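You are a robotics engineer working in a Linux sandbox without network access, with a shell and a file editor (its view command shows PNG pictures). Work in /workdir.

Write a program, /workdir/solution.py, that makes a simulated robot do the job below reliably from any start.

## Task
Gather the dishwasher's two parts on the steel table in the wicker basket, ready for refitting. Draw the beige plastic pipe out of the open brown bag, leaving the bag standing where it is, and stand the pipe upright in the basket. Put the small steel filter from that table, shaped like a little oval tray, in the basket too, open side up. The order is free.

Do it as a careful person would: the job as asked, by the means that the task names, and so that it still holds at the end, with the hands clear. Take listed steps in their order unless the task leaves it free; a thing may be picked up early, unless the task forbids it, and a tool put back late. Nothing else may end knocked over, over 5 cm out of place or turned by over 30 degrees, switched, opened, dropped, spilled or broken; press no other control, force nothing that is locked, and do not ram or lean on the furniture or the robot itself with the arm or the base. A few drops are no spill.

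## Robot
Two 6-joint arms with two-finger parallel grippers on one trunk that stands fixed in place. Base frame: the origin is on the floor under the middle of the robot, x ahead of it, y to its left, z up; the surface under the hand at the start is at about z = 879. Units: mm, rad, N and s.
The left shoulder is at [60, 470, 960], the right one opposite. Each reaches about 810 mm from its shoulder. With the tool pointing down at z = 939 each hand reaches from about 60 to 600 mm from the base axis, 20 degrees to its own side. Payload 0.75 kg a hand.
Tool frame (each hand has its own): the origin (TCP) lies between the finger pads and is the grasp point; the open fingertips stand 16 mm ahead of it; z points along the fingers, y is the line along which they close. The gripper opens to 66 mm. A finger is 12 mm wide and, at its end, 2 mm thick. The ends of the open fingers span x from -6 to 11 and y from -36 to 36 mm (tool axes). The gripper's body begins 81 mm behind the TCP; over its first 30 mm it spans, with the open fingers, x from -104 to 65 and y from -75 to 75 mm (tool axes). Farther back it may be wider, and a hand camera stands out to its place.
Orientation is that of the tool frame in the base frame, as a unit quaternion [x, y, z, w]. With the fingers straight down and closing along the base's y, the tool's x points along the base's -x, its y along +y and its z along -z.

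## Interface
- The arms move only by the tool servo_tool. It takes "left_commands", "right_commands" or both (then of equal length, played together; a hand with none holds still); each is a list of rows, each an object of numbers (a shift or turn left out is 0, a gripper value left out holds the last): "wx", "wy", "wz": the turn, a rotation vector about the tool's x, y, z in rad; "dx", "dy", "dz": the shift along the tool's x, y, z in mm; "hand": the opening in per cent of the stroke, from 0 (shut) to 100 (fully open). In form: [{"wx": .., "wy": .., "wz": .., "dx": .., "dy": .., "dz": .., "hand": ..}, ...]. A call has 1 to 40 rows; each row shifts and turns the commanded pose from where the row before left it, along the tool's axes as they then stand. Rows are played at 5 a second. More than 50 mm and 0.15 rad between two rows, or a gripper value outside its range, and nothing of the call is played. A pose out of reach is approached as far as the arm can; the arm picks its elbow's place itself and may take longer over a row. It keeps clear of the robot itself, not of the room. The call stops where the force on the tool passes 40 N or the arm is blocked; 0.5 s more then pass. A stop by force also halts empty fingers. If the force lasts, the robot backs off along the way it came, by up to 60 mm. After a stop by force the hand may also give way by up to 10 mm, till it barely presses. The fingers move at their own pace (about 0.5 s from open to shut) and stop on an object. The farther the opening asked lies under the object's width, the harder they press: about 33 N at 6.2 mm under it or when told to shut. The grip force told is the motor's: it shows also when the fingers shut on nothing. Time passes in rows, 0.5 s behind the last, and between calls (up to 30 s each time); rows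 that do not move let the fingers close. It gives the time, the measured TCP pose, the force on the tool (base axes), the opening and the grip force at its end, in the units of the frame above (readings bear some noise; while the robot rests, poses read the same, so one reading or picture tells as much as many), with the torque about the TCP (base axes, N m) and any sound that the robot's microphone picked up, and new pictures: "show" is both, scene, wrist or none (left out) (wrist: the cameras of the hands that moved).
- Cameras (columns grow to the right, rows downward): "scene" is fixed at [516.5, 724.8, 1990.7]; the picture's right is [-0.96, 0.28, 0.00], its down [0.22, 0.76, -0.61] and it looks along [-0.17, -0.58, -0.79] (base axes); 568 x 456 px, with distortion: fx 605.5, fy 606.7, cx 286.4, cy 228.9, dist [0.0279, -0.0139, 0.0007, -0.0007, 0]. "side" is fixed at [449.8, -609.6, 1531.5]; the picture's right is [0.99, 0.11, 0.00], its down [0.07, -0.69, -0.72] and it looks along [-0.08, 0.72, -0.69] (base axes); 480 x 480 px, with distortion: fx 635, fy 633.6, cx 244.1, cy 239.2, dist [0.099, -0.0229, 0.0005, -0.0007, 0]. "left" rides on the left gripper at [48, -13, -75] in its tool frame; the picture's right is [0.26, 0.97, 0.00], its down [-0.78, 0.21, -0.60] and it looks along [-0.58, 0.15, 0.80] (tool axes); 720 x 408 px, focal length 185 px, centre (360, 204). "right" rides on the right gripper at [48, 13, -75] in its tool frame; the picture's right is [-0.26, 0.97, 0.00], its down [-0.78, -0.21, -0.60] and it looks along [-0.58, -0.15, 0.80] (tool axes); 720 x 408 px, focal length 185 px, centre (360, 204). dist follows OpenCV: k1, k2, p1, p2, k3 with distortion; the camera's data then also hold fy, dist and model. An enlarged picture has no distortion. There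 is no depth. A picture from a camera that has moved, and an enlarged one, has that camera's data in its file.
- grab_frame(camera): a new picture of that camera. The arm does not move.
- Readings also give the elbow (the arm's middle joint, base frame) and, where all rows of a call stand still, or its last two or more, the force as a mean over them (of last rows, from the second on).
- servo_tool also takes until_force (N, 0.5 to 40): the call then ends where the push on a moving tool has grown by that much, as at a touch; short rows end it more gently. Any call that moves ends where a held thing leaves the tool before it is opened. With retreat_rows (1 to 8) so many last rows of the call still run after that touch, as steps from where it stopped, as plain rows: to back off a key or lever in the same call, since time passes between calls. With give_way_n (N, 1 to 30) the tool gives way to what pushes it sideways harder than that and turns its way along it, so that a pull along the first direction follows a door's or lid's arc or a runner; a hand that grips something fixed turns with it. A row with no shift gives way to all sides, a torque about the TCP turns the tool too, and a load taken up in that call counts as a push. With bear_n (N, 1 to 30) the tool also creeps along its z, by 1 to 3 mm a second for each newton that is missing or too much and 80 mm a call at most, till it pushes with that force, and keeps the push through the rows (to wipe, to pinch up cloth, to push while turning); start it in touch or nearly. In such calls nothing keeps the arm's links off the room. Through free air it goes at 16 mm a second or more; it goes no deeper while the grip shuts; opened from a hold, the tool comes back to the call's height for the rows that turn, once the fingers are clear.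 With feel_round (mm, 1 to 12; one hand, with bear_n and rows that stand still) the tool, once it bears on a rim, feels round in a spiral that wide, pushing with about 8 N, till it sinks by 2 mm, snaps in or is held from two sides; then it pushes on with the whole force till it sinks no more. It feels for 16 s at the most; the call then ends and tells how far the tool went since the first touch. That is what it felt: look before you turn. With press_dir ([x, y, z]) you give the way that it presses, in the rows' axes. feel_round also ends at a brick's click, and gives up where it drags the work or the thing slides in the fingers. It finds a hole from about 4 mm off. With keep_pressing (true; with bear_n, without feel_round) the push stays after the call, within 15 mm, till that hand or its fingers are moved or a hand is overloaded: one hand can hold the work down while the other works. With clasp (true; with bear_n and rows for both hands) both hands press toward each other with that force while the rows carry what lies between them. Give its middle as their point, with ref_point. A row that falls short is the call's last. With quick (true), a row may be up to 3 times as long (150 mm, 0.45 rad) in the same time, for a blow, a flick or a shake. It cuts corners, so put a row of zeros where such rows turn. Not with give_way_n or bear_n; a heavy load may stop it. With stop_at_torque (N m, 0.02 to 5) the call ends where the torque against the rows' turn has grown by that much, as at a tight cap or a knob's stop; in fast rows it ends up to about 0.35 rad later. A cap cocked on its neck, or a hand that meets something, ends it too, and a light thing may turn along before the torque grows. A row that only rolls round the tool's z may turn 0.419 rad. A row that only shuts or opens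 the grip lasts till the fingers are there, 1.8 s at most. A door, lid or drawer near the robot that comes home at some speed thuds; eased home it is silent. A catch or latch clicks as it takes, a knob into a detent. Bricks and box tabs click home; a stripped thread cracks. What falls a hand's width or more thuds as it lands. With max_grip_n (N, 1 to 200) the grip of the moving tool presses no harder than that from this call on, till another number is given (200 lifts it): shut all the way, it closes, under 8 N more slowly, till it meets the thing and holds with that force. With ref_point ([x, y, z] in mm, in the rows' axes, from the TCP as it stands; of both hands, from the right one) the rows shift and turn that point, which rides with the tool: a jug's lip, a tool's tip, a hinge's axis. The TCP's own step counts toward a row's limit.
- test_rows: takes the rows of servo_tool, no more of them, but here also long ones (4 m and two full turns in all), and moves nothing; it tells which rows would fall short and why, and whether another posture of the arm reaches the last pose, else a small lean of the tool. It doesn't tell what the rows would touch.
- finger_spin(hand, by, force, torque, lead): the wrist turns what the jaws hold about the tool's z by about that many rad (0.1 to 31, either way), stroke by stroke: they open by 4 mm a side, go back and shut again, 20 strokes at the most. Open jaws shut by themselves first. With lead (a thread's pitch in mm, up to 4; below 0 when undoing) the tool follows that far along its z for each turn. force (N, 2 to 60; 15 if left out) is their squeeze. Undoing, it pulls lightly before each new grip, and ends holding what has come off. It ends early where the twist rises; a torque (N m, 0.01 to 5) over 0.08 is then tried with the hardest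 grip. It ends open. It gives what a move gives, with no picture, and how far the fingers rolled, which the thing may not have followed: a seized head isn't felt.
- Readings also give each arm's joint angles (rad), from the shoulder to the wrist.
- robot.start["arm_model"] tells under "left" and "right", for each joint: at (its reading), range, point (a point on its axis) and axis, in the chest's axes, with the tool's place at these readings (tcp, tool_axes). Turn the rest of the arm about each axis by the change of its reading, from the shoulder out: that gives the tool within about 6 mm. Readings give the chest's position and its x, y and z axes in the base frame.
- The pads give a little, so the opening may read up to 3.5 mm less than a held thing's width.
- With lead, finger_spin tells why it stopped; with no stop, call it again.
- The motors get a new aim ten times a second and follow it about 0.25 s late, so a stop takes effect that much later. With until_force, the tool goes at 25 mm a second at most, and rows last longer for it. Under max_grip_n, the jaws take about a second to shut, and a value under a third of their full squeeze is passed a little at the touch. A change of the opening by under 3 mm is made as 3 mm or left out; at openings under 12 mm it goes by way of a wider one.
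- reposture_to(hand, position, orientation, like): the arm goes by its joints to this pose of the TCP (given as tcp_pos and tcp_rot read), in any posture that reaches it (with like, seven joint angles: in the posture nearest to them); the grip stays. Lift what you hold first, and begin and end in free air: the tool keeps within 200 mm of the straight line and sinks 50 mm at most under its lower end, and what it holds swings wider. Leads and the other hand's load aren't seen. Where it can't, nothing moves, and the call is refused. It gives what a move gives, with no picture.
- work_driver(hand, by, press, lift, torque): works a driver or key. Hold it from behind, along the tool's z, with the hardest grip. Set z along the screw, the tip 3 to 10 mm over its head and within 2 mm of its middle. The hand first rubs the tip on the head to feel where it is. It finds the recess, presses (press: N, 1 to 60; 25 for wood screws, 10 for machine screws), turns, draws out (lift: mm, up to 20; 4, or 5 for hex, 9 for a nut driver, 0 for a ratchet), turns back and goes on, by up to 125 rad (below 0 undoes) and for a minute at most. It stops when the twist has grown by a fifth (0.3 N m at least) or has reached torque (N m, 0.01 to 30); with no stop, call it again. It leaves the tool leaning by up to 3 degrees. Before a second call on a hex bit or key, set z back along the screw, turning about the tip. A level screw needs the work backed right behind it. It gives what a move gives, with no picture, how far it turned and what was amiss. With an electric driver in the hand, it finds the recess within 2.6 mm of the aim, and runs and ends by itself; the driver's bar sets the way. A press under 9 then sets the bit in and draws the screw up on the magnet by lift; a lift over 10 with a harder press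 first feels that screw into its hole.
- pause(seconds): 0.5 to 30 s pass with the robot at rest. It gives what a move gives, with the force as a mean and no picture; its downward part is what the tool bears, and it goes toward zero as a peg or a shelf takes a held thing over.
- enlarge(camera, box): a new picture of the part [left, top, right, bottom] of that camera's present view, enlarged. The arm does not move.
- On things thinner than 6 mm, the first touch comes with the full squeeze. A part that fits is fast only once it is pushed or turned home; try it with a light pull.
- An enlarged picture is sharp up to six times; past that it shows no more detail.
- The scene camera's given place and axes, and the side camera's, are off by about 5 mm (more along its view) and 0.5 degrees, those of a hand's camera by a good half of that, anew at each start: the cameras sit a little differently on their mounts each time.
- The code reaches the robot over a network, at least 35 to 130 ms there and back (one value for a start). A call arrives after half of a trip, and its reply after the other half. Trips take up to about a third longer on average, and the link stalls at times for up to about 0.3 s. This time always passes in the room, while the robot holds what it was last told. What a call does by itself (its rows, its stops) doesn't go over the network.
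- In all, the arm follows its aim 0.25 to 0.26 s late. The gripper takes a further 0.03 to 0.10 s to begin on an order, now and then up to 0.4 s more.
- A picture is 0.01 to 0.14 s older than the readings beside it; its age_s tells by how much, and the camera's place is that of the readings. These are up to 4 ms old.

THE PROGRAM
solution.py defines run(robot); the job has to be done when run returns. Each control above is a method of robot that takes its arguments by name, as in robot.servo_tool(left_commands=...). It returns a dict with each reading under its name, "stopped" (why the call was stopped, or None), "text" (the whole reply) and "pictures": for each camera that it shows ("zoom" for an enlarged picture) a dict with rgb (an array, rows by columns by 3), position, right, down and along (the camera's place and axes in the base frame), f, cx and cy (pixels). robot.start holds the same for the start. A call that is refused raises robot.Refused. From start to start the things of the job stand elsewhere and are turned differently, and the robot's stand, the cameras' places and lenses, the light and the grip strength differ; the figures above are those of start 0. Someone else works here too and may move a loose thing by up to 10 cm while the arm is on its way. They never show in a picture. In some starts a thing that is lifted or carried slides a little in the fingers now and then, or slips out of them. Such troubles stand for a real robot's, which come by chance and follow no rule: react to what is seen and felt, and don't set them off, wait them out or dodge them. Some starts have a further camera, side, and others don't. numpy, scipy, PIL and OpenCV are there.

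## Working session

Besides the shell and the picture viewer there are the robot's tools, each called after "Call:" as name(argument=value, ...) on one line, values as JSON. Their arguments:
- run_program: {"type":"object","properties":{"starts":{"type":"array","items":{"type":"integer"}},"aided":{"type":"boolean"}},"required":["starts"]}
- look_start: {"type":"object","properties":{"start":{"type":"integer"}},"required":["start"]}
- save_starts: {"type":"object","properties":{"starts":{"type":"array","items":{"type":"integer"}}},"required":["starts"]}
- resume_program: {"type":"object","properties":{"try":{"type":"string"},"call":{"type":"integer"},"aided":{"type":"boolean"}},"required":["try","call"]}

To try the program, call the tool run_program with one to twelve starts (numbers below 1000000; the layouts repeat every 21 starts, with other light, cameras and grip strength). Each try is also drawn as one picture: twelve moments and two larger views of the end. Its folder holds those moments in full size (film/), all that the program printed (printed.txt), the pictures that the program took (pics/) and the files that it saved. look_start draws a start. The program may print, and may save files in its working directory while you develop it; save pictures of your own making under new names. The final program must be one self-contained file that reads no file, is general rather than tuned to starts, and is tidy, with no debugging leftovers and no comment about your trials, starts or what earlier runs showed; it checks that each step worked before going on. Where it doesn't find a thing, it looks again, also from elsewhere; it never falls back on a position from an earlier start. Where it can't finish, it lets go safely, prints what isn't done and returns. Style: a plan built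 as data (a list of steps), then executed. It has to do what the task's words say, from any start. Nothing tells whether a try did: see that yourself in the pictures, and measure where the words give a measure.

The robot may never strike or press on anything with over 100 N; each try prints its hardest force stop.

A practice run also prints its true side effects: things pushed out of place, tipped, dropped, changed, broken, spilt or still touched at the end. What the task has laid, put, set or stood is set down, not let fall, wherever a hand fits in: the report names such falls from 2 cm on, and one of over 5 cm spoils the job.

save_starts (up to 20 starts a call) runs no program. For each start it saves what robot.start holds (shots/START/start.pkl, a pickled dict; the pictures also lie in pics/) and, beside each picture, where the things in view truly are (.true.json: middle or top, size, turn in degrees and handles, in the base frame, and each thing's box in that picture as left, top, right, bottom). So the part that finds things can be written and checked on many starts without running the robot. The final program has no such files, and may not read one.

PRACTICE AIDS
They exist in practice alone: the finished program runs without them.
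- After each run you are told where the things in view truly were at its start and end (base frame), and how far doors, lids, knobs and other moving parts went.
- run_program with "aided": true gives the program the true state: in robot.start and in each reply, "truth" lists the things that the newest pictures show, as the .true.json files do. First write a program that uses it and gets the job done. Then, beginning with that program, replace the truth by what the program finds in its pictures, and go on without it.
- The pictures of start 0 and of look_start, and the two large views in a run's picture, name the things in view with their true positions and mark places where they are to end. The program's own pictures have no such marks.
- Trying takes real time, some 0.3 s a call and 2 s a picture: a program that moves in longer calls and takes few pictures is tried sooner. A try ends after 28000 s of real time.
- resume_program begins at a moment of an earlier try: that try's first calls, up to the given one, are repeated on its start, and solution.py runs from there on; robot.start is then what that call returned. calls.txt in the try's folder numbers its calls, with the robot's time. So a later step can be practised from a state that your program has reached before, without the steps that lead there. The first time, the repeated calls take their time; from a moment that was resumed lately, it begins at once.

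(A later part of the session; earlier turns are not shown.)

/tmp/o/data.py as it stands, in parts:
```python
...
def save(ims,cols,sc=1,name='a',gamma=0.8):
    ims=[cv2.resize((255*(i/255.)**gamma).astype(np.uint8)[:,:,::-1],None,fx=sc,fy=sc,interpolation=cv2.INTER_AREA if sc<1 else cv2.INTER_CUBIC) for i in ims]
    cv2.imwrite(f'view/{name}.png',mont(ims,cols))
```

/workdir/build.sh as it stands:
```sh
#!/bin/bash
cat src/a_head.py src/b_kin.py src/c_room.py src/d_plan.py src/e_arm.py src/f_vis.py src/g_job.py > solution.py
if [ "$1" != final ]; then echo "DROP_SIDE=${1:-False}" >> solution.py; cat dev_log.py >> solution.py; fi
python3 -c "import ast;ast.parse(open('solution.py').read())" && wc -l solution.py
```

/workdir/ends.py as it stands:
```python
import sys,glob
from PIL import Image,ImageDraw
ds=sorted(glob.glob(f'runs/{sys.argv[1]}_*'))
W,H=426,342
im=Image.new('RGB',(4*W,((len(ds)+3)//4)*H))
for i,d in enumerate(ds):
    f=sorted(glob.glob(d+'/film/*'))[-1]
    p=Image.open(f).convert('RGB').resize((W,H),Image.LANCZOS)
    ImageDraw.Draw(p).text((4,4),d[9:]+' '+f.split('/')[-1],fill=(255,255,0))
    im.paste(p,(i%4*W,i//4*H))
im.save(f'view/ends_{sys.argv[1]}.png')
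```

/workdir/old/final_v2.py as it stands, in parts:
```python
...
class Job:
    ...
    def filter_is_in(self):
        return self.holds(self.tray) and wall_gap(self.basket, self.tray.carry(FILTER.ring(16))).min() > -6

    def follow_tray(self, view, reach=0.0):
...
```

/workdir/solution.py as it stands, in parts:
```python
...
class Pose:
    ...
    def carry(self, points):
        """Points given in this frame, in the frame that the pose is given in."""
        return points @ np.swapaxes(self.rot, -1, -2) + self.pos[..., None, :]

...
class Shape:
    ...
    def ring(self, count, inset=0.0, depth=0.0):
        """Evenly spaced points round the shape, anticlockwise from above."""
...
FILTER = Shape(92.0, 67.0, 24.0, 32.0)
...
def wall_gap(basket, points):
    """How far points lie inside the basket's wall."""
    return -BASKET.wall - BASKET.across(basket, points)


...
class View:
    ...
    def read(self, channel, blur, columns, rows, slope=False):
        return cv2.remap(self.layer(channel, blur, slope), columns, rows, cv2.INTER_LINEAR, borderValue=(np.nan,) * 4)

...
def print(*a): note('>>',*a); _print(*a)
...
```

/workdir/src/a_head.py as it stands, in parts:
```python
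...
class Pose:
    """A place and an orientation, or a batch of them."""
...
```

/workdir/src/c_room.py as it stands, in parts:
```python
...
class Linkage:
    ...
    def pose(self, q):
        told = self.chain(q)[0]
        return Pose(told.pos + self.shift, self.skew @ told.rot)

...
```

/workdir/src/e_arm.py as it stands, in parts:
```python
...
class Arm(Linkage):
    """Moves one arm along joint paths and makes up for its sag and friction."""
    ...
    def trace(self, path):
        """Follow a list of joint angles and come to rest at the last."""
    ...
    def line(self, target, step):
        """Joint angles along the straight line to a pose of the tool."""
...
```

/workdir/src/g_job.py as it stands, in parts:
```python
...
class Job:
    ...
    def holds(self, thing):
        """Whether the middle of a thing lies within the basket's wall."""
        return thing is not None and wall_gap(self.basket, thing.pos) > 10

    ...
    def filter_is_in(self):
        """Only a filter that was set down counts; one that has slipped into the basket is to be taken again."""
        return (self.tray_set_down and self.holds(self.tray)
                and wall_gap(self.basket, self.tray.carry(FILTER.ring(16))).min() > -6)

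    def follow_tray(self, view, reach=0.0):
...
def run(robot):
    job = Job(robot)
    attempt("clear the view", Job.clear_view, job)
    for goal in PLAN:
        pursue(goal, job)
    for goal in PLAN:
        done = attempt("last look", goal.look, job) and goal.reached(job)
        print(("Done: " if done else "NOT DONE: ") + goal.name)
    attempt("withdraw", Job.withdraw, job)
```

Call:
run_program(starts=[1,3,5,8,10,12], aided=true)

```text
start 1: the program ran to its end; ended at 180 s after 101 calls; force stops 0; side effects: dw filter was dropped, not set down; dishwasher filter was let fall 11 cm into its place; picture: runs/037_start1/film.png
truly, at the start (base frame, mm): dishwasher overflow pipe middle [441.0, -150.0, 968.0], turned 180.0 degrees; bread basket middle [477.0, 26.0, 911.0], turned -2.0 degrees; dishwasher filter middle [434.0, 189.0, 895.0], turned 164.0 degrees; bag of sugar middle [441.0, -150.0, 948.0], turned 180.0 degrees; long steel pan middle [550.0, 368.0, 929.0], turned -180.0 degrees
truly, at the end (base frame, mm): dishwasher overflow pipe middle [418.0, 6.0, 969.0], turned -150.0 degrees; bread basket middle [477.0, 26.0, 911.0], turned -2.0 degrees; dishwasher filter middle [517.0, 17.0, 899.0], turned 122.0 degrees; fork middle [500.0, 638.0, 884.0], turned 180.0 degrees; soup spoon middle [500.0, 588.0, 884.0], turned -180.0 degrees; wash rack middle [625.0, -614.0, 921.0], turned -90.0 degrees; fork middle [500.0, 538.0, 884.0], turned 180.0 degrees; soup spoon middle [500.0, 488.0, 884.0], turned -180.0 degrees; hood washer spray arm middle [625.0, -614.0, 808.0], turned to 0.0 degrees (shut 0.0, open 360.0); hood washer power switch middle [311.0, -464.0, 728.0], turned to -0.0 degrees (shut 0.0, open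 50.0); bag of sugar middle [441.0, -150.0, 948.0], turned -180.0 degrees
truly, parts that move: spoon drawer slides from 0 (shut) to 384 (open) mm: 0 at the start, 0 to 0 on the way, 0 at the end; hood washer spray arm turns from 0 (shut) to 360 (open) degrees: 0 at the start, 0 to 0 on the way, 0 at the end; hood washer power switch turns from 0 (shut) to 50 (open) degrees: -0 at the start, -0 to -0 on the way, -0 at the end; ramekin drawer slides from 0 (shut) to 384 (open) mm: 0 at the start, 0 to 0 on the way, 0 at the end
carry the filter over the basket: test drop
Done: the filter lies in the basket, open side up
Done: the pipe stands upright in the basket

start 3: the program ran to its end; ended at 323 s after 185 calls; force stops 0; side effects: dw filter was dropped, not set down; dishwasher filter was let fall 10 cm into its place; picture: runs/037_start3/film.png
truly, at the start (base frame, mm): dishwasher overflow pipe middle [595.0, -100.0, 968.0], turned 180.0 degrees; bread basket middle [568.0, 59.0, 911.0], turned -9.0 degrees; dishwasher filter middle [530.0, 206.0, 895.0], turned 4.0 degrees; wash rack middle [575.0, -564.0, 921.0], turned -90.0 degrees; long steel pan middle [500.0, 418.0, 929.0], turned 180.0 degrees; hood washer spray arm middle [575.0, -564.0, 808.0], turned to 0.0 degrees (shut 0.0, open 360.0); hood washer start button middle [271.0, -804.0, 740.0], slid to -0.0 (shut 0.0, open 5.0); spoon drawer middle [460.0, 48.0, 758.0], slid to 0.0 (shut 0.0, open 384.0); bag of sugar middle [595.0, -100.0, 948.0], turned 180.0 degrees
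truly, at the end (base frame, mm): dishwasher overflow pipe middle [506.0, 89.0, 969.0], turned -149.0 degrees; bread basket middle [569.0, 58.0, 911.0], turned -9.0 degrees; dishwasher filter middle [594.0, 43.0, 899.0], turned -5.0 degrees; wash rack middle [575.0, -564.0, 921.0], turned -90.0 degrees; fork middle [450.0, 588.0, 884.0], turned 180.0 degrees; soup spoon middle [450.0, 538.0, 884.0], turned 180.0 degrees; hood washer spray arm middle [575.0, -564.0, 808.0], turned to 0.0 degrees (shut 0.0, open 360.0); long steel pan middle [500.0, 418.0, 929.0], turned 180.0 degrees; hood washer power switch middle [261.0, -414.0, 728.0], turned to -0.0 degrees (shut 0.0, open 50.0); ramekin drawer middle [460.0, 488.0, 758.0], slid to 0.0 (shut 0.0, open 384.0); hood washer start button middle [271.0, -804.0, 740.0], slid to -0.0 (shut 0.0, open 5.0)
truly, parts that move: hood washer spray arm turns from 0 (shut) to 360 (open) degrees: 0 at the start, 0 to 0 on the way, 0 at the end; hood washer start button slides from 0 (shut) to 5 (open) mm: -0 at the start, -0 to -0 on the way, -0 at the end; spoon drawer slides from 0 (shut) to 384 (open) mm: 0 at the start, 0 to 0 on the way, 0 at the end; ramekin drawer slides from 0 (shut) to 384 (open) mm: 0 at the start, 0 to 0 on the way, 0 at the end; hood washer power switch turns from 0 (shut) to 50 (open) degrees: -0 at the start, -0 to -0 on the way, -0 at the end
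carry the filter over the basket: test drop
reach for the filter: the filter is not where it was
reach for the filter: the filter is not where it was
reach for the filter: the filter is not where it was
reach for the filter: the filter is not where it was
reach for the filter: the filter is not where it was
reach for the filter: the filter is not where it was
Done: the filter lies in the basket, open side up
Done: the pipe stands upright in the basket

start 5: the program ran to its end; ended at 221 s after 120 calls; force stops 0; side effects: dw filter was dropped, not set down; dishwasher filter was let fall 11 cm into its place; picture: runs/037_start5/film.png
truly, at the start (base frame, mm): dishwasher overflow pipe middle [460.0, -150.0, 968.0], turned 180.0 degrees; bread basket middle [563.0, 113.0, 911.0], turned -166.0 degrees; dishwasher filter middle [339.0, 187.0, 895.0], turned -21.0 degrees; bag of sugar middle [460.0, -150.0, 948.0], turned 180.0 degrees; long steel pan middle [500.0, 368.0, 929.0], turned 180.0 degrees; soup spoon middle [450.0, 488.0, 884.0], turned 180.0 degrees; spoon drawer middle [460.0, -2.0, 758.0], slid to 0.0 (shut 0.0, open 384.0)
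truly, at the end (base frame, mm): dishwasher overflow pipe middle [505.0, 65.0, 969.0], turned -142.0 degrees; bread basket middle [563.0, 113.0, 911.0], turned -166.0 degrees; dishwasher filter middle [577.0, 111.0, 899.0], turned -42.0 degrees; fork middle [450.0, 638.0, 884.0], turned 180.0 degrees; soup spoon middle [450.0, 588.0, 884.0], turned 180.0 degrees; wash rack middle [575.0, -614.0, 921.0], turned -90.0 degrees; fork middle [450.0, 538.0, 884.0], turned 180.0 degrees; soup spoon middle [450.0, 488.0, 884.0], turned 180.0 degrees; hood washer spray arm middle [575.0, -614.0, 808.0], turned to 0.0 degrees (shut 0.0, open 360.0); hood washer power switch middle [261.0, -464.0, 728.0], turned to -0.0 degrees (shut 0.0, open 50.0); long steel pan middle [500.0, 368.0, 929.0], turned 180.0 degrees
truly, parts that move: spoon drawer slides from 0 (shut) to 384 (open) mm: 0 at the start, 0 to 0 on the way, 0 at the end; ramekin drawer slides from 0 (shut) to 384 (open) mm: 0 at the start, 0 to 0 on the way, 0 at the end; hood washer spray arm turns from 0 (shut) to 360 (open) degrees: 0 at the start, 0 to 0 on the way, 0 at the end; hood washer power switch turns from 0 (shut) to 50 (open) degrees: -0 at the start, -0 to -0 on the way, -0 at the end
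reach for the filter: the filter is not where it was
carry the filter over the basket: test drop
Done: the filter lies in the basket, open side up
Done: the pipe stands upright in the basket

start 8: the program ran to its end; ended at 186 s after 101 calls; force stops 0; side effects: dw filter was dropped, not set down; dishwasher filter was let fall 11 cm into its place; picture: runs/037_start8/film.png
truly, at the start (base frame, mm): dishwasher overflow pipe middle [467.0, -100.0, 968.0], turned 180.0 degrees; bread basket middle [507.0, 45.0, 911.0], turned -178.0 degrees; dishwasher filter middle [542.0, 244.0, 895.0], turned -34.0 degrees; bag of sugar middle [467.0, -100.0, 948.0], turned 180.0 degrees; long steel pan middle [550.0, 418.0, 929.0], turned 180.0 degrees
truly, at the end (base frame, mm): dishwasher overflow pipe middle [445.0, 17.0, 969.0], turned -166.0 degrees; bread basket middle [507.0, 45.0, 911.0], turned -178.0 degrees; dishwasher filter middle [531.0, 45.0, 899.0], turned -51.0 degrees; fork middle [500.0, 588.0, 884.0], turned 180.0 degrees; wash rack middle [625.0, -564.0, 921.0], turned -90.0 degrees; soup spoon middle [500.0, 538.0, 884.0], turned 180.0 degrees; hood washer spray arm middle [625.0, -564.0, 808.0], turned to 0.0 degrees (shut 0.0, open 360.0); long steel pan middle [550.0, 418.0, 929.0], turned 180.0 degrees
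truly, parts that move: spoon drawer slides from 0 (shut) to 384 (open) mm: 0 at the start, 0 to 0 on the way, 0 at the end; hood washer power switch turns from 0 (shut) to 50 (open) degrees: -0 at the start, -0 to -0 on the way, -0 at the end; hood washer spray arm turns from 0 (shut) to 360 (open) degrees: 0 at the start, 0 to 0 on the way, 0 at the end; hood washer start button slides from 0 (shut) to 5 (open) mm: -0 at the start, -0 to -0 on the way, -0 at the end; ramekin drawer slides from 0 (shut) to 384 (open) mm: 0 at the start, 0 to 0 on the way, 0 at the end
carry the filter over the basket: test drop
Done: the filter lies in the basket, open side up
Done: the pipe stands upright in the basket

start 10: the program ran to its end; ended at 358 s after 214 calls; force stops 0; side effects: dw filter was dropped, not set down; dishwasher filter was let fall 10 cm into its place; picture: runs/037_start10/film.png
truly, at the start (base frame, mm): dishwasher overflow pipe middle [620.0, -100.0, 968.0], turned 180.0 degrees; bread basket middle [680.0, 88.0, 911.0], turned -140.0 degrees; dishwasher filter middle [461.0, 225.0, 895.0], turned 156.0 degrees; wash rack middle [575.0, -564.0, 921.0], turned -90.0 degrees; long steel pan middle [500.0, 418.0, 929.0], turned 180.0 degrees; hood washer spray arm middle [575.0, -564.0, 808.0], turned to 0.0 degrees (shut 0.0, open 360.0); spoon drawer middle [460.0, 48.0, 758.0], slid to 0.0 (shut 0.0, open 384.0); soup spoon middle [450.0, 538.0, 884.0], turned 180.0 degrees
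truly, at the end (base frame, mm): dishwasher overflow pipe middle [594.0, 66.0, 969.0], turned -160.0 degrees; bread basket middle [675.0, 93.0, 911.0], turned -139.0 degrees; dishwasher filter middle [666.0, 108.0, 899.0], turned 118.0 degrees; fork middle [450.0, 588.0, 884.0], turned 180.0 degrees; wash rack middle [575.0, -564.0, 921.0], turned -90.0 degrees; soup spoon middle [450.0, 538.0, 884.0], turned 180.0 degrees; hood washer spray arm middle [575.0, -564.0, 808.0], turned to 0.0 degrees (shut 0.0, open 360.0); long steel pan middle [500.0, 418.0, 929.0], turned 180.0 degrees; hood washer power switch middle [261.0, -414.0, 728.0], turned to -0.0 degrees (shut 0.0, open 50.0); ramekin drawer middle [460.0, 488.0, 758.0], slid to 0.0 (shut 0.0, open 384.0)
truly, parts that move: hood washer spray arm turns from 0 (shut) to 360 (open) degrees: 0 at the start, 0 to 0 on the way, 0 at the end; spoon drawer slides from 0 (shut) to 384 (open) mm: 0 at the start, 0 to 0 on the way, 0 at the end; ramekin drawer slides from 0 (shut) to 384 (open) mm: 0 at the start, 0 to 0 on the way, 0 at the end; hood washer power switch turns from 0 (shut) to 50 (open) degrees: -0 at the start, -0 to -0 on the way, -0 at the end; hood washer start button slides from 0 (shut) to 5 (open) mm: -0 at the start, -0 to -0 on the way, -0 at the end
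carry the filter over the basket: test drop
reach for the filter: the filter is not where it was
reach for the filter: the filter is not where it was
reach for the filter: the left arm is held up
reach for the filter: the filter is not where it was
reach for the filter: the filter is not where it was
reach for the filter: the filter is not where it was
reach for the filter: the filter is not where it was
reach for the filter: the left arm is held up
reach for the filter: the filter is not where it was
NOT DONE: the filter lies in the basket, open side up
Done: the pipe stands upright in the basket

start 12: the program ran to its end; ended at 297 s after 167 calls; force stops 0; side effects: dw filter was dropped, not set down; dishwasher filter was let fall 7 cm into its place; picture: runs/037_start12/film.png
truly, at the start (base frame, mm): dishwasher overflow pipe middle [482.0, -50.0, 968.0], turned 180.0 degrees; bread basket middle [539.0, 110.0, 911.0], turned -13.0 degrees; dishwasher filter middle [328.0, 300.0, 895.0], turned -32.0 degrees; wash rack middle [575.0, -514.0, 921.0], turned -90.0 degrees; hood washer spray arm middle [575.0, -514.0, 808.0], turned to 0.0 degrees (shut 0.0, open 360.0); bag of sugar middle [482.0, -50.0, 948.0], turned 180.0 degrees; long steel pan middle [500.0, 468.0, 929.0], turned -180.0 degrees; hood washer start button middle [271.0, -754.0, 740.0], slid to -0.0 (shut 0.0, open 5.0)
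truly, at the end (base frame, mm): dishwasher overflow pipe middle [481.0, 102.0, 969.0], turned -153.0 degrees; bread basket middle [539.0, 110.0, 911.0], turned -13.0 degrees; dishwasher filter middle [576.0, 95.0, 899.0], turned -67.0 degrees; wash rack middle [575.0, -514.0, 921.0], turned -90.0 degrees; hood washer spray arm middle [575.0, -514.0, 808.0], turned to 0.0 degrees (shut 0.0, open 360.0); long steel pan middle [500.0, 468.0, 929.0], turned -180.0 degrees; ramekin drawer middle [460.0, 538.0, 758.0], slid to 0.0 (shut 0.0, open 384.0); hood washer start button middle [271.0, -754.0, 740.0], slid to -0.0 (shut 0.0, open 5.0); hood washer power switch middle [261.0, -364.0, 728.0], turned to -0.0 degrees (shut 0.0, open 50.0)
truly, parts that move: hood washer spray arm turns from 0 (shut) to 360 (open) degrees: 0 at the start, 0 to 0 on the way, 0 at the end; hood washer start button slides from 0 (shut) to 5 (open) mm: -0 at the start, -0 to -0 on the way, -0 at the end; spoon drawer slides from 0 (shut) to 384 (open) mm: 0 at the start, 0 to 0 on the way, 0 at the end; ramekin drawer slides from 0 (shut) to 384 (open) mm: 0 at the start, 0 to 0 on the way, 0 at the end; hood washer power switch turns from 0 (shut) to 50 (open) degrees: -0 at the start, -0 to -0 on the way, -0 at the end
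carry the filter over the basket: test drop
pinch the filter and lift it: the load slipped out of the left hand
draw the pipe out of the bag: the load slipped out of the right hand
draw the pipe out of the bag: the load slipped out of the right hand
Done: the filter lies in the basket, open side up
Done: the pipe stands upright in the basket
```

```bash
cd /workdir && md5sum solution.py && sed -n '/test drop at/,/face the pipe/p' runs/037_start1/notes.txt | cut -c1-230
```

```text
41e823ecf150d397c7e784143c8c5039  solution.py
   test drop at share 0.89
>> carry the filter over the basket: test drop
   end left [ 446.   45. 1028.] w 30.3 shift [  1. -17.   0.] skew [ 2.8 -1.8  3.1] load None
   truth ('pipe', [441.0, -150.0, 968.0], 180.0, 0, 882.0) ('basket', [477.0, 26.0, 911.0], -2.0, 0, 879.0) ('filter', [487.0, 39.0, 899.0], 175.0, 0, 883.0) ('bag', [441.0, -150.0, 948.0], 180.0, 0, 879.0)
== withdraw #21 t40.5
   end left [ 293.  688. 1092.] w 30.3 shift [  1. -17.   0.] skew [ 2.8 -1.8  3.1] load None
   truth ('pipe', [441.0, -150.0, 968.0], 180.0, 0, 882.0) ('basket', [477.0, 26.0, 911.0], -2.0, 0, 879.0) ('filter', [487.0, 39.0, 899.0], 175.0, 0, 883.0) ('bag', [441.0, -150.0, 948.0], 180.0, 0, 879.0)
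== look #24 t46.7
     near basket #[24] match 0.84 share 1.00 trust 0.84 [478.  15. 944.] yaw -1 tilt 0.0 moved [0.  0.2 0. ]
     find filter #[24] match 0.86 share 1.00 trust 0.86 [486.  23. 911.] yaw -5 tilt 0.0 
     near basket #[24] match 0.84 share 1.00 trust 0.84 [478.  15. 944.] yaw -1 tilt 0.0 moved [-0.1 -0.   0. ]
   truth ('pipe', [441.0, -150.0, 968.0], 180.0, 0, 882.0) ('basket', [477.0, 26.0, 911.0], -2.0, 0, 879.0) ('filter', [487.0, 39.0, 899.0], 175.0, 0, 883.0) ('bag', [441.0, -150.0, 948.0], 180.0, 0, 879.0)
== look over the filter #25 t46.7
     near basket #[26] match 0.78 share 0.61 trust 0.61 [471.  16. 944.] yaw -2 tilt 0.0 moved [-6.9  1.1  0.2]
     near filter #[26] match 0.67 share 0.97 trust 0.66 [493.  23. 913.] yaw -5 tilt 0.0 moved [ 6.5 -0.5  1.6]
     find pan #[26] match 0.78 share 0.91 trust 0.75 [554. 355. 980.] yaw -0 tilt 0.0 
   end left [ 272.  197. 1134.] w 30.3 shift [  8. -19.   3.] skew [ 0.3 -1.7  4.3] load None
   truth ('pipe', [441.0, -150.0, 968.0], 180.0, 0, 882.0) ('basket', [477.0, 26.0, 911.0], -2.0, 0, 879.0) ('filter', [487.0, 39.0, 899.0], 175.0, 0, 883.0) ('bag', [441.0, -150.0, 948.0], 180.0, 0, 879.0)
== reach for the filter #27 t50.7
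     track basket #[28] match 0.88 share 0.63 trust 0.70 [487.  12. 948.] yaw -2 tilt 0.0 moved [ 8.9 -2.4  3.6]
     near filter #[28] match 0.96 share 1.00 trust 0.96 [488.  29. 915.] yaw -6 tilt 0.0 moved [-4.6  5.6 -0.2]
     track basket #[30] match 0.84 share 0.52 trust 0.61 [477.  20. 940.] yaw -2 tilt 0.0 moved [-0.5  4.8 -3.9]
     near filter #[30] match 0.99 share 1.00 trust 0.99 [485.  29. 917.] yaw -5 tilt 0.0 moved [-3.1  0.1  1.7]
     track filter #[33] match 0.91 share 0.84 trust 0.84 [484.  26. 916.] yaw -5 tilt 0.0 moved [-1.1 -2.2  1. ]
     track filter #[35] match 0.89 share 0.75 trust 0.77 [484.  27. 915.] yaw -4 tilt 0.0 moved [-0.4  0.2  0.5]
   end left [483.  -5. 941.] w 33.3 shift [ -0. -21.  -0.] skew [ 1.3 -2.5  5.5] load None
   truth ('pipe', [441.0, -150.0, 968.0], 180.0, 0, 882.0) ('basket', [477.0, 26.0, 911.0], -2.0, 0, 879.0) ('filter', [487.0, 39.0, 899.0], 175.0, 0, 883.0) ('bag', [441.0, -150.0, 948.0], 180.0, 0, 879.0)
== pinch the filter and lift it #36 t64.4
   end left [ 483.   -5. 1042.] w 2.4 shift [ -0. -21.  -0.] skew [ 1.3 -2.5  5.5] load (array([  0., -32.,  -9.]), 'tilt 12.0')
   truth ('pipe', [441.0, -150.0, 968.0], 180.0, 0, 882.0) ('basket', [477.0, 26.0, 911.0], -2.0, 0, 879.0) ('filter', [489.0, 37.0, 1025.0], 175.0, 19, 995.0) ('bag', [441.0, -150.0, 948.0], 180.0, 0, 879.0)
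== carry the filter over the basket #39 t72.5
     track basket #[40] match 0.88 share 0.29 trust 0.48 [475.  13. 944.] yaw -2 tilt 0.0 moved [-2.8 -2.1  0. ]
     track basket #[41] match 0.86 share 0.63 trust 0.68 [479.  16. 944.] yaw -2 tilt 0.0 moved [0.8 0.8 0. ]
     track basket #[46] match 0.64 share 0.27 trust 0.33 [481.  12. 944.] yaw 1 tilt 0.0 moved [ 3.3 -3.   0. ]
     track basket #[47] match 0.86 share 0.61 trust 0.67 [478.  15. 944.] yaw -1 tilt 0.0 moved [0.3 0.5 0. ]
   end left [486.  -0. 986.] w 2.4 shift [ -1. -16.  -0.] skew [ 1.4 -0.7  5.1] load (array([  0., -32.,  -9.]), 'tilt 0.5')
   truth ('pipe', [441.0, -150.0, 968.0], 180.0, 0, 882.0) ('basket', [477.0, 26.0, 911.0], -2.0, 0, 879.0) ('filter', [513.0, 24.0, 973.0], 123.0, 6, 954.0) ('bag', [441.0, -150.0, 948.0], 180.0, 0, 879.0)
== set the filter down #48 t83.3
     track basket #[55] match 0.85 share 0.43 trust 0.56 [475.  17. 945.] yaw -2 tilt 0.0 moved [-3.4  2.2  1.2]
     near filter #[55] match 0.92 share 1.00 trust 0.92 [519.   7. 915.] yaw -57 tilt 0.0 moved [ 4.1 -7.3 -0.7]
   end left [492.  -6. 991.] w 20.4 shift [  2. -18.  -2.] skew [ 1.4 -0.7  5.1] load None
   truth ('pipe', [441.0, -150.0, 968.0], 180.0, 0, 882.0) ('basket', [477.0, 26.0, 911.0], -2.0, 0, 879.0) ('filter', [517.0, 17.0, 899.0], 122.0, 0, 883.0) ('bag', [441.0, -150.0, 948.0], 180.0, 0, 879.0)
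== withdraw #56 t99.8
   end left [ 294.  688. 1089.] w 20.4 shift [  2. -18.  -2.] skew [ 1.4 -0.7  5.1] load None
   truth ('pipe', [441.0, -150.0, 968.0], 180.0, 0, 882.0) ('basket', [477.0, 26.0, 911.0], -2.0, 0, 879.0) ('filter', [517.0, 17.0, 899.0], 122.0, 0, 883.0) ('bag', [441.0, -150.0, 948.0], 180.0, 0, 879.0)
== look #59 t107.1
     near basket #[59] match 0.82 share 1.00 trust 0.82 [478.  15. 944.] yaw -1 tilt 0.0 moved [0.1 0.  0. ]
     near filter #[59] match 1.11 share 1.00 trust 1.11 [517.   4. 915.] yaw -58 tilt 0.0 moved [-2.5 -3.2  0. ]
     near basket #[59] match 0.82 share 1.00 trust 0.82 [478.  15. 944.] yaw -2 tilt 0.0 moved [-0.1 -0.2  0. ]
   truth ('pipe', [441.0, -150.0, 968.0], 180.0, 0, 882.0) ('basket', [477.0, 26.0, 911.0], -2.0, 0, 879.0) ('filter', [517.0, 17.0, 899.0], 122.0, 0, 883.0) ('bag', [441.0, -150.0, 948.0], 180.0, 0, 879.0)
== look #60 t107.1
     near basket #[60] match 0.82 share 1.00 trust 0.82 [478.  15. 944.] yaw -2 tilt 0.0 moved [-0.2 -0.1  0. ]
     near bag #[60] match 0.74 share 1.00 trust 0.74 [ 441. -167. 1017.] yaw 165 tilt 0.0 moved [0.2 0.3 0. ]
     near basket #[60] match 0.82 share 1.00 trust 0.82 [478.  15. 944.] yaw -2 tilt 0.0 moved [ 0. -0.  0.]
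   truth ('pipe', [441.0, -150.0, 968.0], 180.0, 0, 882.0) ('basket', [477.0, 26.0, 911.0], -2.0, 0, 879.0) ('filter', [517.0, 17.0, 899.0], 122.0, 0, 883.0) ('bag', [441.0, -150.0, 948.0], 180.0, 0, 879.0)
== face the pipe #61 t107.1
```

```bash
cd /workdir && sed -n '/test drop at/,/face the pipe/p' runs/037_start3/notes.txt | grep -v "basket #\|truth" | cut -c1-170 | head -70; echo ......; sed -n '/test drop at/,/face the pipe/p' runs/037_start10/notes.txt | grep -v "basket #" | cut -c1-230 | head -50
```

```text
   test drop at share 0.95
>> carry the filter over the basket: test drop
   end left [ 564.   33. 1027.] w 30.5 shift [ 8. -6.  1.] skew [-1.8  1.1  2.2] load None
== withdraw #21 t39.3
   end left [ 299.  700. 1091.] w 30.5 shift [ 8. -6.  1.] skew [-1.8  1.1  2.2] load None
== look #24 t45.7
     find filter #[24] match 0.88 share 1.00 trust 0.88 [615.  34. 911.] yaw 41 tilt 0.0 
== look over the filter #25 t45.7
     near filter #[26] match 0.48 share 0.58 trust 0.37 [618.  33. 913.] yaw 38 tilt 0.0 moved [ 3.5 -1.4  1.9]
     find pan #[26] match 0.79 share 0.68 trust 0.65 [512. 412. 978.] yaw -0 tilt 0.0 
   end left [ 295.  227. 1132.] w 30.5 shift [11. -6. -1.] skew [-2.   1.8  1.9] load None
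== reach for the filter #27 t49.8
     near filter #[28] match 0.88 share 1.00 trust 0.88 [612.  38. 916.] yaw 40 tilt 0.0 moved [-3.1  4.1  4.5]
     track filter #[31] match 0.76 share 1.00 trust 0.76 [611.  39. 915.] yaw 41 tilt 0.0 moved [-0.8  0.4  0.1]
     track filter #[33] match 0.49 share 0.81 trust 0.44 [610.  38. 916.] yaw 40 tilt 0.0 moved [-0.6 -0.5  0.7]
>> reach for the filter: the filter is not where it was
   end left [578.   9. 941.] w 33.3 shift [10. -2.  1.] skew [-2.   1.8  1.9] load None
== withdraw #34 t61.2
   end left [ 301.  704. 1091.] w 33.3 shift [10. -2.  1.] skew [-2.   1.8  1.9] load None
== look #38 t70.6
     near filter #[38] match 1.16 share 1.00 trust 1.16 [613.  36. 915.] yaw 41 tilt 0.0 moved [ 1.8 -2.2  0. ]
== look over the filter #39 t70.6
     near filter #[40] match 0.43 share 0.64 trust 0.34 [607.  40. 920.] yaw 38 tilt 0.0 moved [-6.1  3.5  4.9]
     find pan #[40] match 0.78 share 0.69 trust 0.65 [506. 415. 979.] yaw 0 tilt 0.0 
   end left [ 289.  230. 1132.] w 33.3 shift [ 4. -3. -0.] skew [-2.   1.6  1.8] load None
== reach for the filter #41 t73.7
     near filter #[42] match 0.91 share 1.00 trust 0.91 [609.  39. 917.] yaw 40 tilt 0.0 moved [-3.8  2.5  1.6]
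     track filter #[45] match 0.73 share 1.00 trust 0.73 [607.  39. 915.] yaw 41 tilt 0.0 moved [-1.9 -0.1 -0.2]
     track filter #[47] match 0.50 share 0.83 trust 0.46 [607.  38. 915.] yaw 40 tilt 0.0 moved [-0.6 -0.4  0.4]
>> reach for the filter: the filter is not where it was
   end left [573.   9. 943.] w 33.3 shift [ 6. -1.  1.] skew [-2.   1.6  1.8] load None
== withdraw #48 t85.5
   end left [ 297.  705. 1092.] w 33.3 shift [ 6. -1.  1.] skew [-2.   1.6  1.8] load None
== look #51 t93.3
     near filter #[51] match 1.16 share 1.00 trust 1.16 [613.  36. 915.] yaw 41 tilt 0.0 moved [ 5.5 -2.6  0. ]
== look over the filter #52 t93.3
     near filter #[53] match 0.43 share 0.61 trust 0.34 [614.  37. 916.] yaw 39 tilt 0.0 moved [1.7 0.6 0.6]
     find pan #[53] match 0.80 share 0.68 trust 0.66 [511. 412. 977.] yaw 0 tilt 0.0 
   end left [ 294.  227. 1131.] w 33.3 shift [10. -6. -3.] skew [-2.   1.6  1.8] load None
== reach for the filter #54 t96.4
     near filter #[55] match 0.80 share 0.79 trust 0.71 [613.  37. 915.] yaw 42 tilt 0.0 moved [ 0.1  1.  -0.1]
     near filter #[57] match 0.81 share 0.72 trust 0.69 [612.  38. 915.] yaw 41 tilt 0.0 moved [-0.5  0.3 -0.1]
     track filter #[61] match 0.55 share 0.81 trust 0.49 [611.  37. 916.] yaw 42 tilt 0.0 moved [-1.3 -0.1  1.3]
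>> reach for the filter: the filter is not where it was
   end left [646.  67. 967.] w 33.3 shift [10. -2.  3.] skew [-2.   1.6  1.8] load None
== withdraw #62 t109.4
   end left [ 301.  704. 1094.] w 33.3 shift [10. -2.  3.] skew [-2.   1.6  1.8] load None
== look #65 t117.0
     near filter #[65] match 1.16 share 1.00 trust 1.16 [613.  36. 915.] yaw 41 tilt 0.0 moved [ 0.8 -1.   0. ]
== look over the filter #66 t117.0
     near filter #[67] match 0.43 share 0.66 trust 0.35 [614.  35. 915.] yaw 41 tilt 0.0 moved [ 1.5 -1.4 -0.1]
     find pan #[67] match 0.79 share 0.69 trust 0.66 [510. 412. 977.] yaw 0 tilt 0.0 
   end left [ 294.  228. 1132.] w 33.3 shift [ 9. -5. -2.] skew [-2.   1.7  1.9] load None
== reach for the filter #68 t120.1
     near filter #[69] match 0.91 share 1.00 trust 0.91 [610.  38. 917.] yaw 40 tilt 0.0 moved [-2.5  2.1  1.5]
     near filter #[71] match 0.88 share 1.00 trust 0.88 [611.  38. 916.] yaw 41 tilt 0.0 moved [ 0.7 -0.   0.8]
     track filter #[75] match 0.77 share 1.00 trust 0.77 [610.  38. 916.] yaw 41 tilt 0.0 moved [-0.6 -0.5  1.1]
     track filter #[77] match 0.50 share 0.78 trust 0.44 [610.  38. 915.] yaw 40 tilt 0.0 moved [-0.3 -0.1  0.5]
>> reach for the filter: the filter is not where it was
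   end left [577.   9. 941.] w 33.3 shift [ 9. -2.  1.] skew [-2.2  1.7  1.8] load None
== withdraw #78 t135.5
   end left [ 300.  704. 1092.] w 33.3 shift [ 9. -2.  1.] skew [-2.2  1.7  1.8] load None
== look #81 t143.2
     near filter #[81] match 1.16 share 1.00 trust 1.16 [613.  36. 915.] yaw 41 tilt 0.0 moved [ 2.2 -1.5  0. ]
== look over the filter #82 t143.2
     near filter #[83] match 0.47 share 0.64 trust 0.38 [614.  36. 916.] yaw 38 tilt 0.0 moved [ 1.2 -0.2  1. ]
     find pan #[83] match 0.79 share 0.68 trust 0.66 [509. 412. 981.] yaw 0 tilt 0.0 
   end left [ 294.  228. 1133.] w 33.3 shift [ 9. -5.  1.] skew [-1.9  1.9  1.9] load None
== reach for the filter #84 t146.2
     near filter #[85] match 0.91 share 1.00 trust 0.91 [615.  37. 915.] yaw 41 tilt 0.0 moved [ 1.7  1.  -0.5]
......
   test drop at share 0.97
>> carry the filter over the basket: test drop
   end left [ 634.   93. 1025.] w 30.4 shift [-2. -3.  6.] skew [-0.2 -1.4 -0.3] load None
   truth ('pipe', [620.0, -100.0, 968.0], 180.0, 0, 882.0) ('basket', [679.0, 90.0, 911.0], -139.0, 0, 879.0) ('filter', [670.0, 105.0, 899.0], 117.0, 0, 883.0) ('bag', [620.0, -100.0, 948.0], 180.0, 0, 879.0)
== withdraw #23 t43.7
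   end left [ 290.  704. 1100.] w 30.4 shift [-2. -3.  6.] skew [-0.2 -1.4 -0.3] load None
   truth ('pipe', [620.0, -100.0, 968.0], 180.0, 0, 882.0) ('basket', [679.0, 90.0, 911.0], -139.0, 0, 879.0) ('filter', [670.0, 105.0, 899.0], 117.0, 0, 883.0) ('bag', [620.0, -100.0, 948.0], 180.0, 0, 879.0)
== look #27 t52.0
     find filter #[27] match 0.96 share 1.00 trust 0.96 [659. 103. 911.] yaw 118 tilt 0.0 
   truth ('pipe', [620.0, -100.0, 968.0], 180.0, 0, 882.0) ('basket', [679.0, 90.0, 911.0], -139.0, 0, 879.0) ('filter', [670.0, 105.0, 899.0], 117.0, 0, 883.0) ('bag', [620.0, -100.0, 948.0], 180.0, 0, 879.0)
== look over the filter #28 t52.0
     near filter #[29] match 0.33 share 0.66 trust 0.27 [674.  88. 904.] yaw 118 tilt 0.0 moved [ 15.5 -15.1  -6.6]
     find pan #[29] match 0.81 share 0.77 trust 0.71 [479. 418. 982.] yaw -0 tilt 0.0 
   end left [ 290.  256. 1143.] w 30.4 shift [-21.  -5.   8.] skew [-0.  -1.5  1. ] load None
   truth ('pipe', [620.0, -100.0, 968.0], 180.0, 0, 882.0) ('basket', [679.0, 90.0, 911.0], -139.0, 0, 879.0) ('filter', [670.0, 105.0, 899.0], 117.0, 0, 883.0) ('bag', [620.0, -100.0, 948.0], 180.0, 0, 879.0)
== reach for the filter #30 t55.8
     near filter #[31] match 0.83 share 0.96 trust 0.82 [658. 105. 914.] yaw 118 tilt 0.0 moved [-1.1  1.4  3.3]
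     near filter #[33] match 0.69 share 0.68 trust 0.56 [654. 108. 915.] yaw 117 tilt 0.0 moved [-3.3  3.4  0.4]
     track filter #[38] match 0.64 share 0.64 trust 0.51 [655. 108. 915.] yaw 116 tilt 0.0 moved [1.2 0.1 0.2]
     track filter #[41] match 0.34 share 1.00 trust 0.34 [661. 100. 912.] yaw 117 tilt 0.0 moved [ 5.6 -8.3 -2.6]
>> reach for the filter: the filter is not where it was
   end left [684. 123. 946.] w 33.4 shift [-17.   1.   3.] skew [0.5 0.  0.7] load None
   truth ('pipe', [620.0, -100.0, 968.0], 180.0, 0, 882.0) ('basket', [677.0, 92.0, 911.0], -139.0, 0, 879.0) ('filter', [668.0, 107.0, 899.0], 117.0, 0, 883.0) ('bag', [620.0, -100.0, 948.0], 180.0, 0, 879.0)
== withdraw #42 t72.7
   end left [ 275.  706. 1094.] w 33.4 shift [-17.   1.   3.] skew [0.5 0.  0.7] load None
   truth ('pipe', [620.0, -100.0, 968.0], 180.0, 0, 882.0) ('basket', [677.0, 92.0, 911.0], -139.0, 0, 879.0) ('filter', [668.0, 107.0, 899.0], 117.0, 0, 883.0) ('bag', [620.0, -100.0, 948.0], 180.0, 0, 879.0)
== look #45 t80.3
     near filter #[45] match 1.20 share 1.00 trust 1.20 [656. 106. 915.] yaw 118 tilt 0.0 moved [ 2.4 -4.   0. ]
   truth ('pipe', [620.0, -100.0, 968.0], 180.0, 0, 882.0) ('basket', [677.0, 92.0, 911.0], -139.0, 0, 879.0) ('filter', [668.0, 107.0, 899.0], 117.0, 0, 883.0) ('bag', [620.0, -100.0, 948.0], 180.0, 0, 879.0)
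== look over the filter #46 t80.3
     near filter #[47] match 0.38 share 0.62 trust 0.30 [659. 101. 913.] yaw 122 tilt 0.0 moved [ 2.7 -5.5 -1.6]
     find pan #[47] match 0.82 share 0.77 trust 0.72 [490. 413. 978.] yaw -0 tilt 0.0 
   end left [ 300.  251. 1136.] w 33.4 shift [-9. -9.  3.] skew [-0.1 -1.6  1.1] load None
   truth ('pipe', [620.0, -100.0, 968.0], 180.0, 0, 882.0) ('basket', [677.0, 92.0, 911.0], -139.0, 0, 879.0) ('filter', [668.0, 107.0, 899.0], 117.0, 0, 883.0) ('bag', [620.0, -100.0, 948.0], 180.0, 0, 879.0)
== reach for the filter #48 t83.1
     near filter #[49] match 0.93 share 0.97 trust 0.92 [655. 107. 914.] yaw 117 tilt 0.0 moved [-0.9  0.8 -0.9]
     near filter #[51] match 0.92 share 0.96 trust 0.90 [654. 108. 915.] yaw 118 tilt 0.0 moved [-0.9  1.3 -0.2]
     track filter #[54] match 0.77 share 0.97 trust 0.76 [654. 109. 916.] yaw 118 tilt 0.0 moved [-0.4  0.4  1.4]
     track filter #[57] match 0.38 share 0.84 trust 0.35 [657. 104. 916.] yaw 119 tilt 0.0 moved [ 3.2 -4.9  0.6]
>> reach for the filter: the filter is not where it was
   end left [625.  94. 945.] w 33.4 shift [-16.  -2.   4.] skew [ 0.4 -0.6  1.7] load None
   truth ('pipe', [620.0, -100.0, 968.0], 180.0, 0, 882.0) ('basket', [677.0, 92.0, 911.0], -139.0, 0, 879.0) ('filter', [668.0, 107.0, 899.0], 117.0, 0, 883.0) ('bag', [620.0, -100.0, 948.0], 180.0, 0, 879.0)
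== withdraw #58 t97.2
   end left [ 275.  705. 1096.] w 33.4 shift [-16.  -2.   4.] skew [ 0.4 -0.6  1.7] load None
   truth ('pipe', [620.0, -100.0, 968.0], 180.0, 0, 882.0) ('basket', [677.0, 92.0, 911.0], -139.0, 0, 879.0) ('filter', [668.0, 107.0, 899.0], 117.0, 0, 883.0) ('bag', [620.0, -100.0, 948.0], 180.0, 0, 879.0)
== look #61 t104.7
     near filter #[61] match 1.20 share 1.00 trust 1.20 [656. 106. 915.] yaw 118 tilt 0.0 moved [ 2.2 -2.4  0. ]
   truth ('pipe', [620.0, -100.0, 968.0], 180.0, 0, 882.0) ('basket', [677.0, 92.0, 911.0], -139.0, 0, 879.0) ('filter', [668.0, 107.0, 899.0], 117.0, 0, 883.0) ('bag', [620.0, -100.0, 948.0], 180.0, 0, 879.0)
== look over the filter #62 t104.7
     near filter #[63] match 0.35 share 0.68 trust 0.29 [659. 103. 915.] yaw 119 tilt 0.0 moved [ 2.5 -3.1 -0.4]
```

```bash
cd /workdir && cat > dev_resume.py <<'EOF'

# ======== practice only: begin from a moment of an earlier try
_run2=run
def run(robot):
    if not robot.start.get('pictures') or 'scene' not in robot.start['pictures']:
        pics={}
        for cam in ('scene','side','left','right'):
            try: pics[cam]=robot.grab_frame(camera=cam)['pictures'][cam]
            except robot.Refused: pass
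        class R:
            start=dict(robot.start,pictures=pics); Refused=robot.Refused
            def __getattr__(s,n): return getattr(robot,n)
        return _run2(R())
    _run2(robot)
EOF
./build.sh && cat dev_resume.py >> solution.py
```

```text
1443 solution.py
```

Call:
resume_program(try="033_start945001", call=22)

```text
start 945001: the program ran to its end; ended at 200 s after 94 calls; force stops 0; side effects: dw filter was dropped, not set down; dishwasher filter was let fall 10 cm into its place; picture: runs/038_start945001/film.png
truly, at the start (base frame, mm): dishwasher overflow pipe middle [441.0, -150.0, 968.0], turned 180.0 degrees; bread basket middle [477.0, 26.0, 911.0], turned -2.0 degrees; dishwasher filter middle [434.0, 189.0, 895.0], turned 164.0 degrees; bag of sugar middle [441.0, -150.0, 948.0], turned 180.0 degrees; long steel pan middle [550.0, 368.0, 929.0], turned -180.0 degrees
truly, at the end (base frame, mm): dishwasher overflow pipe middle [540.0, 56.0, 969.0], turned -149.0 degrees; bread basket middle [476.0, 26.0, 911.0], turned -2.0 degrees; dishwasher filter middle [462.0, 20.0, 899.0], turned 90.0 degrees; fork middle [500.0, 638.0, 884.0], turned 180.0 degrees; soup spoon middle [500.0, 588.0, 884.0], turned -180.0 degrees; wash rack middle [625.0, -614.0, 921.0], turned -90.0 degrees; fork middle [500.0, 538.0, 884.0], turned 180.0 degrees; soup spoon middle [500.0, 488.0, 884.0], turned -180.0 degrees; hood washer spray arm middle [625.0, -614.0, 808.0], turned to 0.0 degrees (shut 0.0, open 360.0); hood washer power switch middle [311.0, -464.0, 728.0], turned to -0.0 degrees (shut 0.0, open 50.0)
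truly, parts that move: spoon drawer slides from 0 (shut) to 384 (open) mm: 0 at the start, 0 to 0 on the way, 0 at the end; hood washer spray arm turns from 0 (shut) to 360 (open) degrees: 0 at the start, 0 to 0 on the way, 0 at the end; hood washer power switch turns from 0 (shut) to 50 (open) degrees: -0 at the start, -0 to -0 on the way, -0 at the end; ramekin drawer slides from 0 (shut) to 384 (open) mm: 0 at the start, 0 to 0 on the way, 0 at the end; hood washer start button slides from 0 (shut) to 5 (open) mm: -0 at the start, -0 to -0 on the way, -0 at the end
Done: the filter lies in the basket, open side up
Done: the pipe stands upright in the basket
```

```bash
cd /workdir && cat src/a_head.py src/b_kin.py src/c_room.py src/d_plan.py src/e_arm.py > solution.py && cat >> solution.py <<'EOF'
from PIL import Image
def run(robot):
    arm=Arm(robot,"left",dict(robot.start))
    start=arm.joints
    end=np.array([0.803, 0.862, 0.358, 0.077, 1.777, -0.967])
    pics=[robot.grab_frame(camera="left")["pictures"]["left"]["rgb"]]
    target=arm.pose(end); first=arm.pose(start)
    spin=Rotation.from_matrix(first.rot.T@target.rot).as_rotvec()
    try:
        for share in (0.33,0.66,1.0):
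            arm.trace(arm.line(Pose(first.pos+share*(target.pos-first.pos),first.rot@Rotation.from_rotvec(share*spin).as_matrix()),25))
            r=arm.readings
            print(share,r["time"],r["left_tcp_pos"],r["left_width"],r["left_grasp_force"],r["left_wrist_force"],r["stopped"])
            pics.append(robot.grab_frame(camera="left")["pictures"]["left"]["rgb"])
    finally:
        Image.fromarray(np.hstack([p[60:340,260:620] for p in pics])).save("probe.png")
EOF
```

```text
(no output)
```

Call:
resume_program(try="033_start945001", call=18)

```text
start 945001: the program ran to its end; ended at 43 s after 7 calls; force stops 0; side effects: dw filter was dropped, not set down; dishwasher filter was let fall 12 cm into its place; picture: runs/039_start945001/film.png
truly, at the start (base frame, mm): dishwasher overflow pipe middle [441.0, -150.0, 968.0], turned 180.0 degrees; bread basket middle [477.0, 26.0, 911.0], turned -2.0 degrees; dishwasher filter middle [434.0, 189.0, 895.0], turned 164.0 degrees; bag of sugar middle [441.0, -150.0, 948.0], turned 180.0 degrees; long steel pan middle [550.0, 368.0, 929.0], turned -180.0 degrees
truly, at the end (base frame, mm): dishwasher overflow pipe middle [441.0, -150.0, 968.0], turned 180.0 degrees; bread basket middle [475.0, 34.0, 911.0], turned -3.0 degrees; dishwasher filter middle [442.0, 56.0, 899.0], turned 178.0 degrees; bag of sugar middle [441.0, -150.0, 948.0], turned 180.0 degrees; spoon drawer middle [510.0, -2.0, 758.0], slid to 0.0 (shut 0.0, open 384.0); wash rack middle [625.0, -614.0, 921.0], turned -90.0 degrees; long steel pan middle [550.0, 368.0, 929.0], turned -180.0 degrees; hood washer spray arm middle [625.0, -614.0, 808.0], turned to 0.0 degrees (shut 0.0, open 360.0)
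truly, parts that move: spoon drawer slides from 0 (shut) to 384 (open) mm: 0 at the start, 0 to 0 on the way, 0 at the end; ramekin drawer slides from 0 (shut) to 384 (open) mm: 0 at the start, 0 to 0 on the way, 0 at the end; hood washer spray arm turns from 0 (shut) to 360 (open) degrees: 0 at the start, 0 to 0 on the way, 0 at the end; hood washer power switch turns from 0 (shut) to 50 (open) degrees: -0 at the start, -0 to -0 on the way, -0 at the end
0.33 38.4 [409.5, 150.9, 1038.8] 2.2 25.1 [-2.6, 2.9, -4.4] None
0.66 40.6 [426.9, 99.7, 1030.0] 2.2 25.4 [-11.1, 10.8, -11.5] None
1.0 42.9 [450.4, 43.6, 1022.8] 0.0 3.8 [-3.7, 4.3, -2.0] stopped in row 5 (left hand): the held thing left the tool; the commanded pose is now the measured one
```

View /workdir/runs/039_start945001/probe.png

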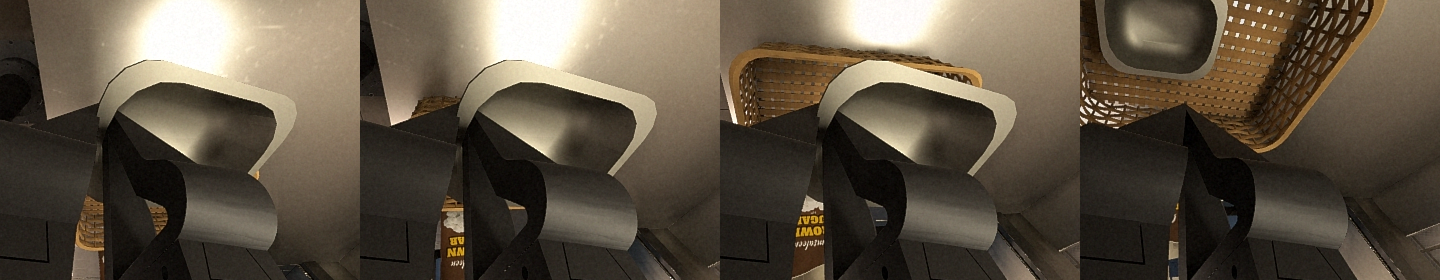

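```bash
cd /workdir && python3 - <<'EOF'
p='src/g_job.py'
s=open(p).read()
old='''        """Only a filter that was set down counts; one that has slipped into the basket is to be taken again."""
        return (self.tray_set_down and self.holds(self.tray)
                and wall_gap(self.basket, self.tray.carry(FILTER.ring(16))).min() > -6)
'''
assert old in s
s=s.replace(old,'''        return self.holds(self.tray) and wall_gap(self.basket, self.tray.carry(FILTER.ring(16))).min() > -6
''')
old='''        print(("Done: " if done else "NOT DONE: ") + goal.name)
'''
assert old in s
s=s.replace(old,old+'''    if job.filter_is_in() and not job.tray_set_down:
        print("NOT DONE: the filter is set down gently (it slipped and fell into the basket)")
''')
open(p,'w').write(s)
EOF
./build.sh final && diff old/final_v2.py solution.py; awk 'length>120' solution.py | wc -l; python3 -m pyflakes solution.py 2>&1 | head; grep -n "open(\|truth\|pickle\|import " solution.py; md5sum solution.py; cp solution.py old/final_v3.py; python3 ends.py 033
```

```text
1378 solution.py
914c914
<         self.walls_tried = []
---
>         self.walls_tried, self.tray_set_down = [], False
1133c1133,1134
<         arm.load, arm.taken_at, self.tray = filter_grip(*self.pinch[:-1]), arm.tool, None
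---
>         arm.load, arm.taken_at = filter_grip(*self.pinch[:-1]), arm.tool
>         self.tray, self.tray_set_down = None, False
1152c1153
<         arm.load, self.tray = None, self.target.righted()
---
>         arm.load, self.tray, self.tray_set_down = None, self.target.righted(), True
1374a1376,1377
>     if job.filter_is_in() and not job.tray_set_down:
>         print("NOT DONE: the filter is set down gently (it slipped and fell into the basket)")
0
python3.13: No module named pyflakes
7:from contextlib import suppress
8:from copy import copy
9:from dataclasses import dataclass
10:from functools import lru_cache
11:from itertools import tee
12:from typing import Callable
14:import cv2
15:import numpy as np
16:from scipy.spatial.transform import Rotation
7017e3c9912e56d68c3f176583cdb3ea  solution.py
```

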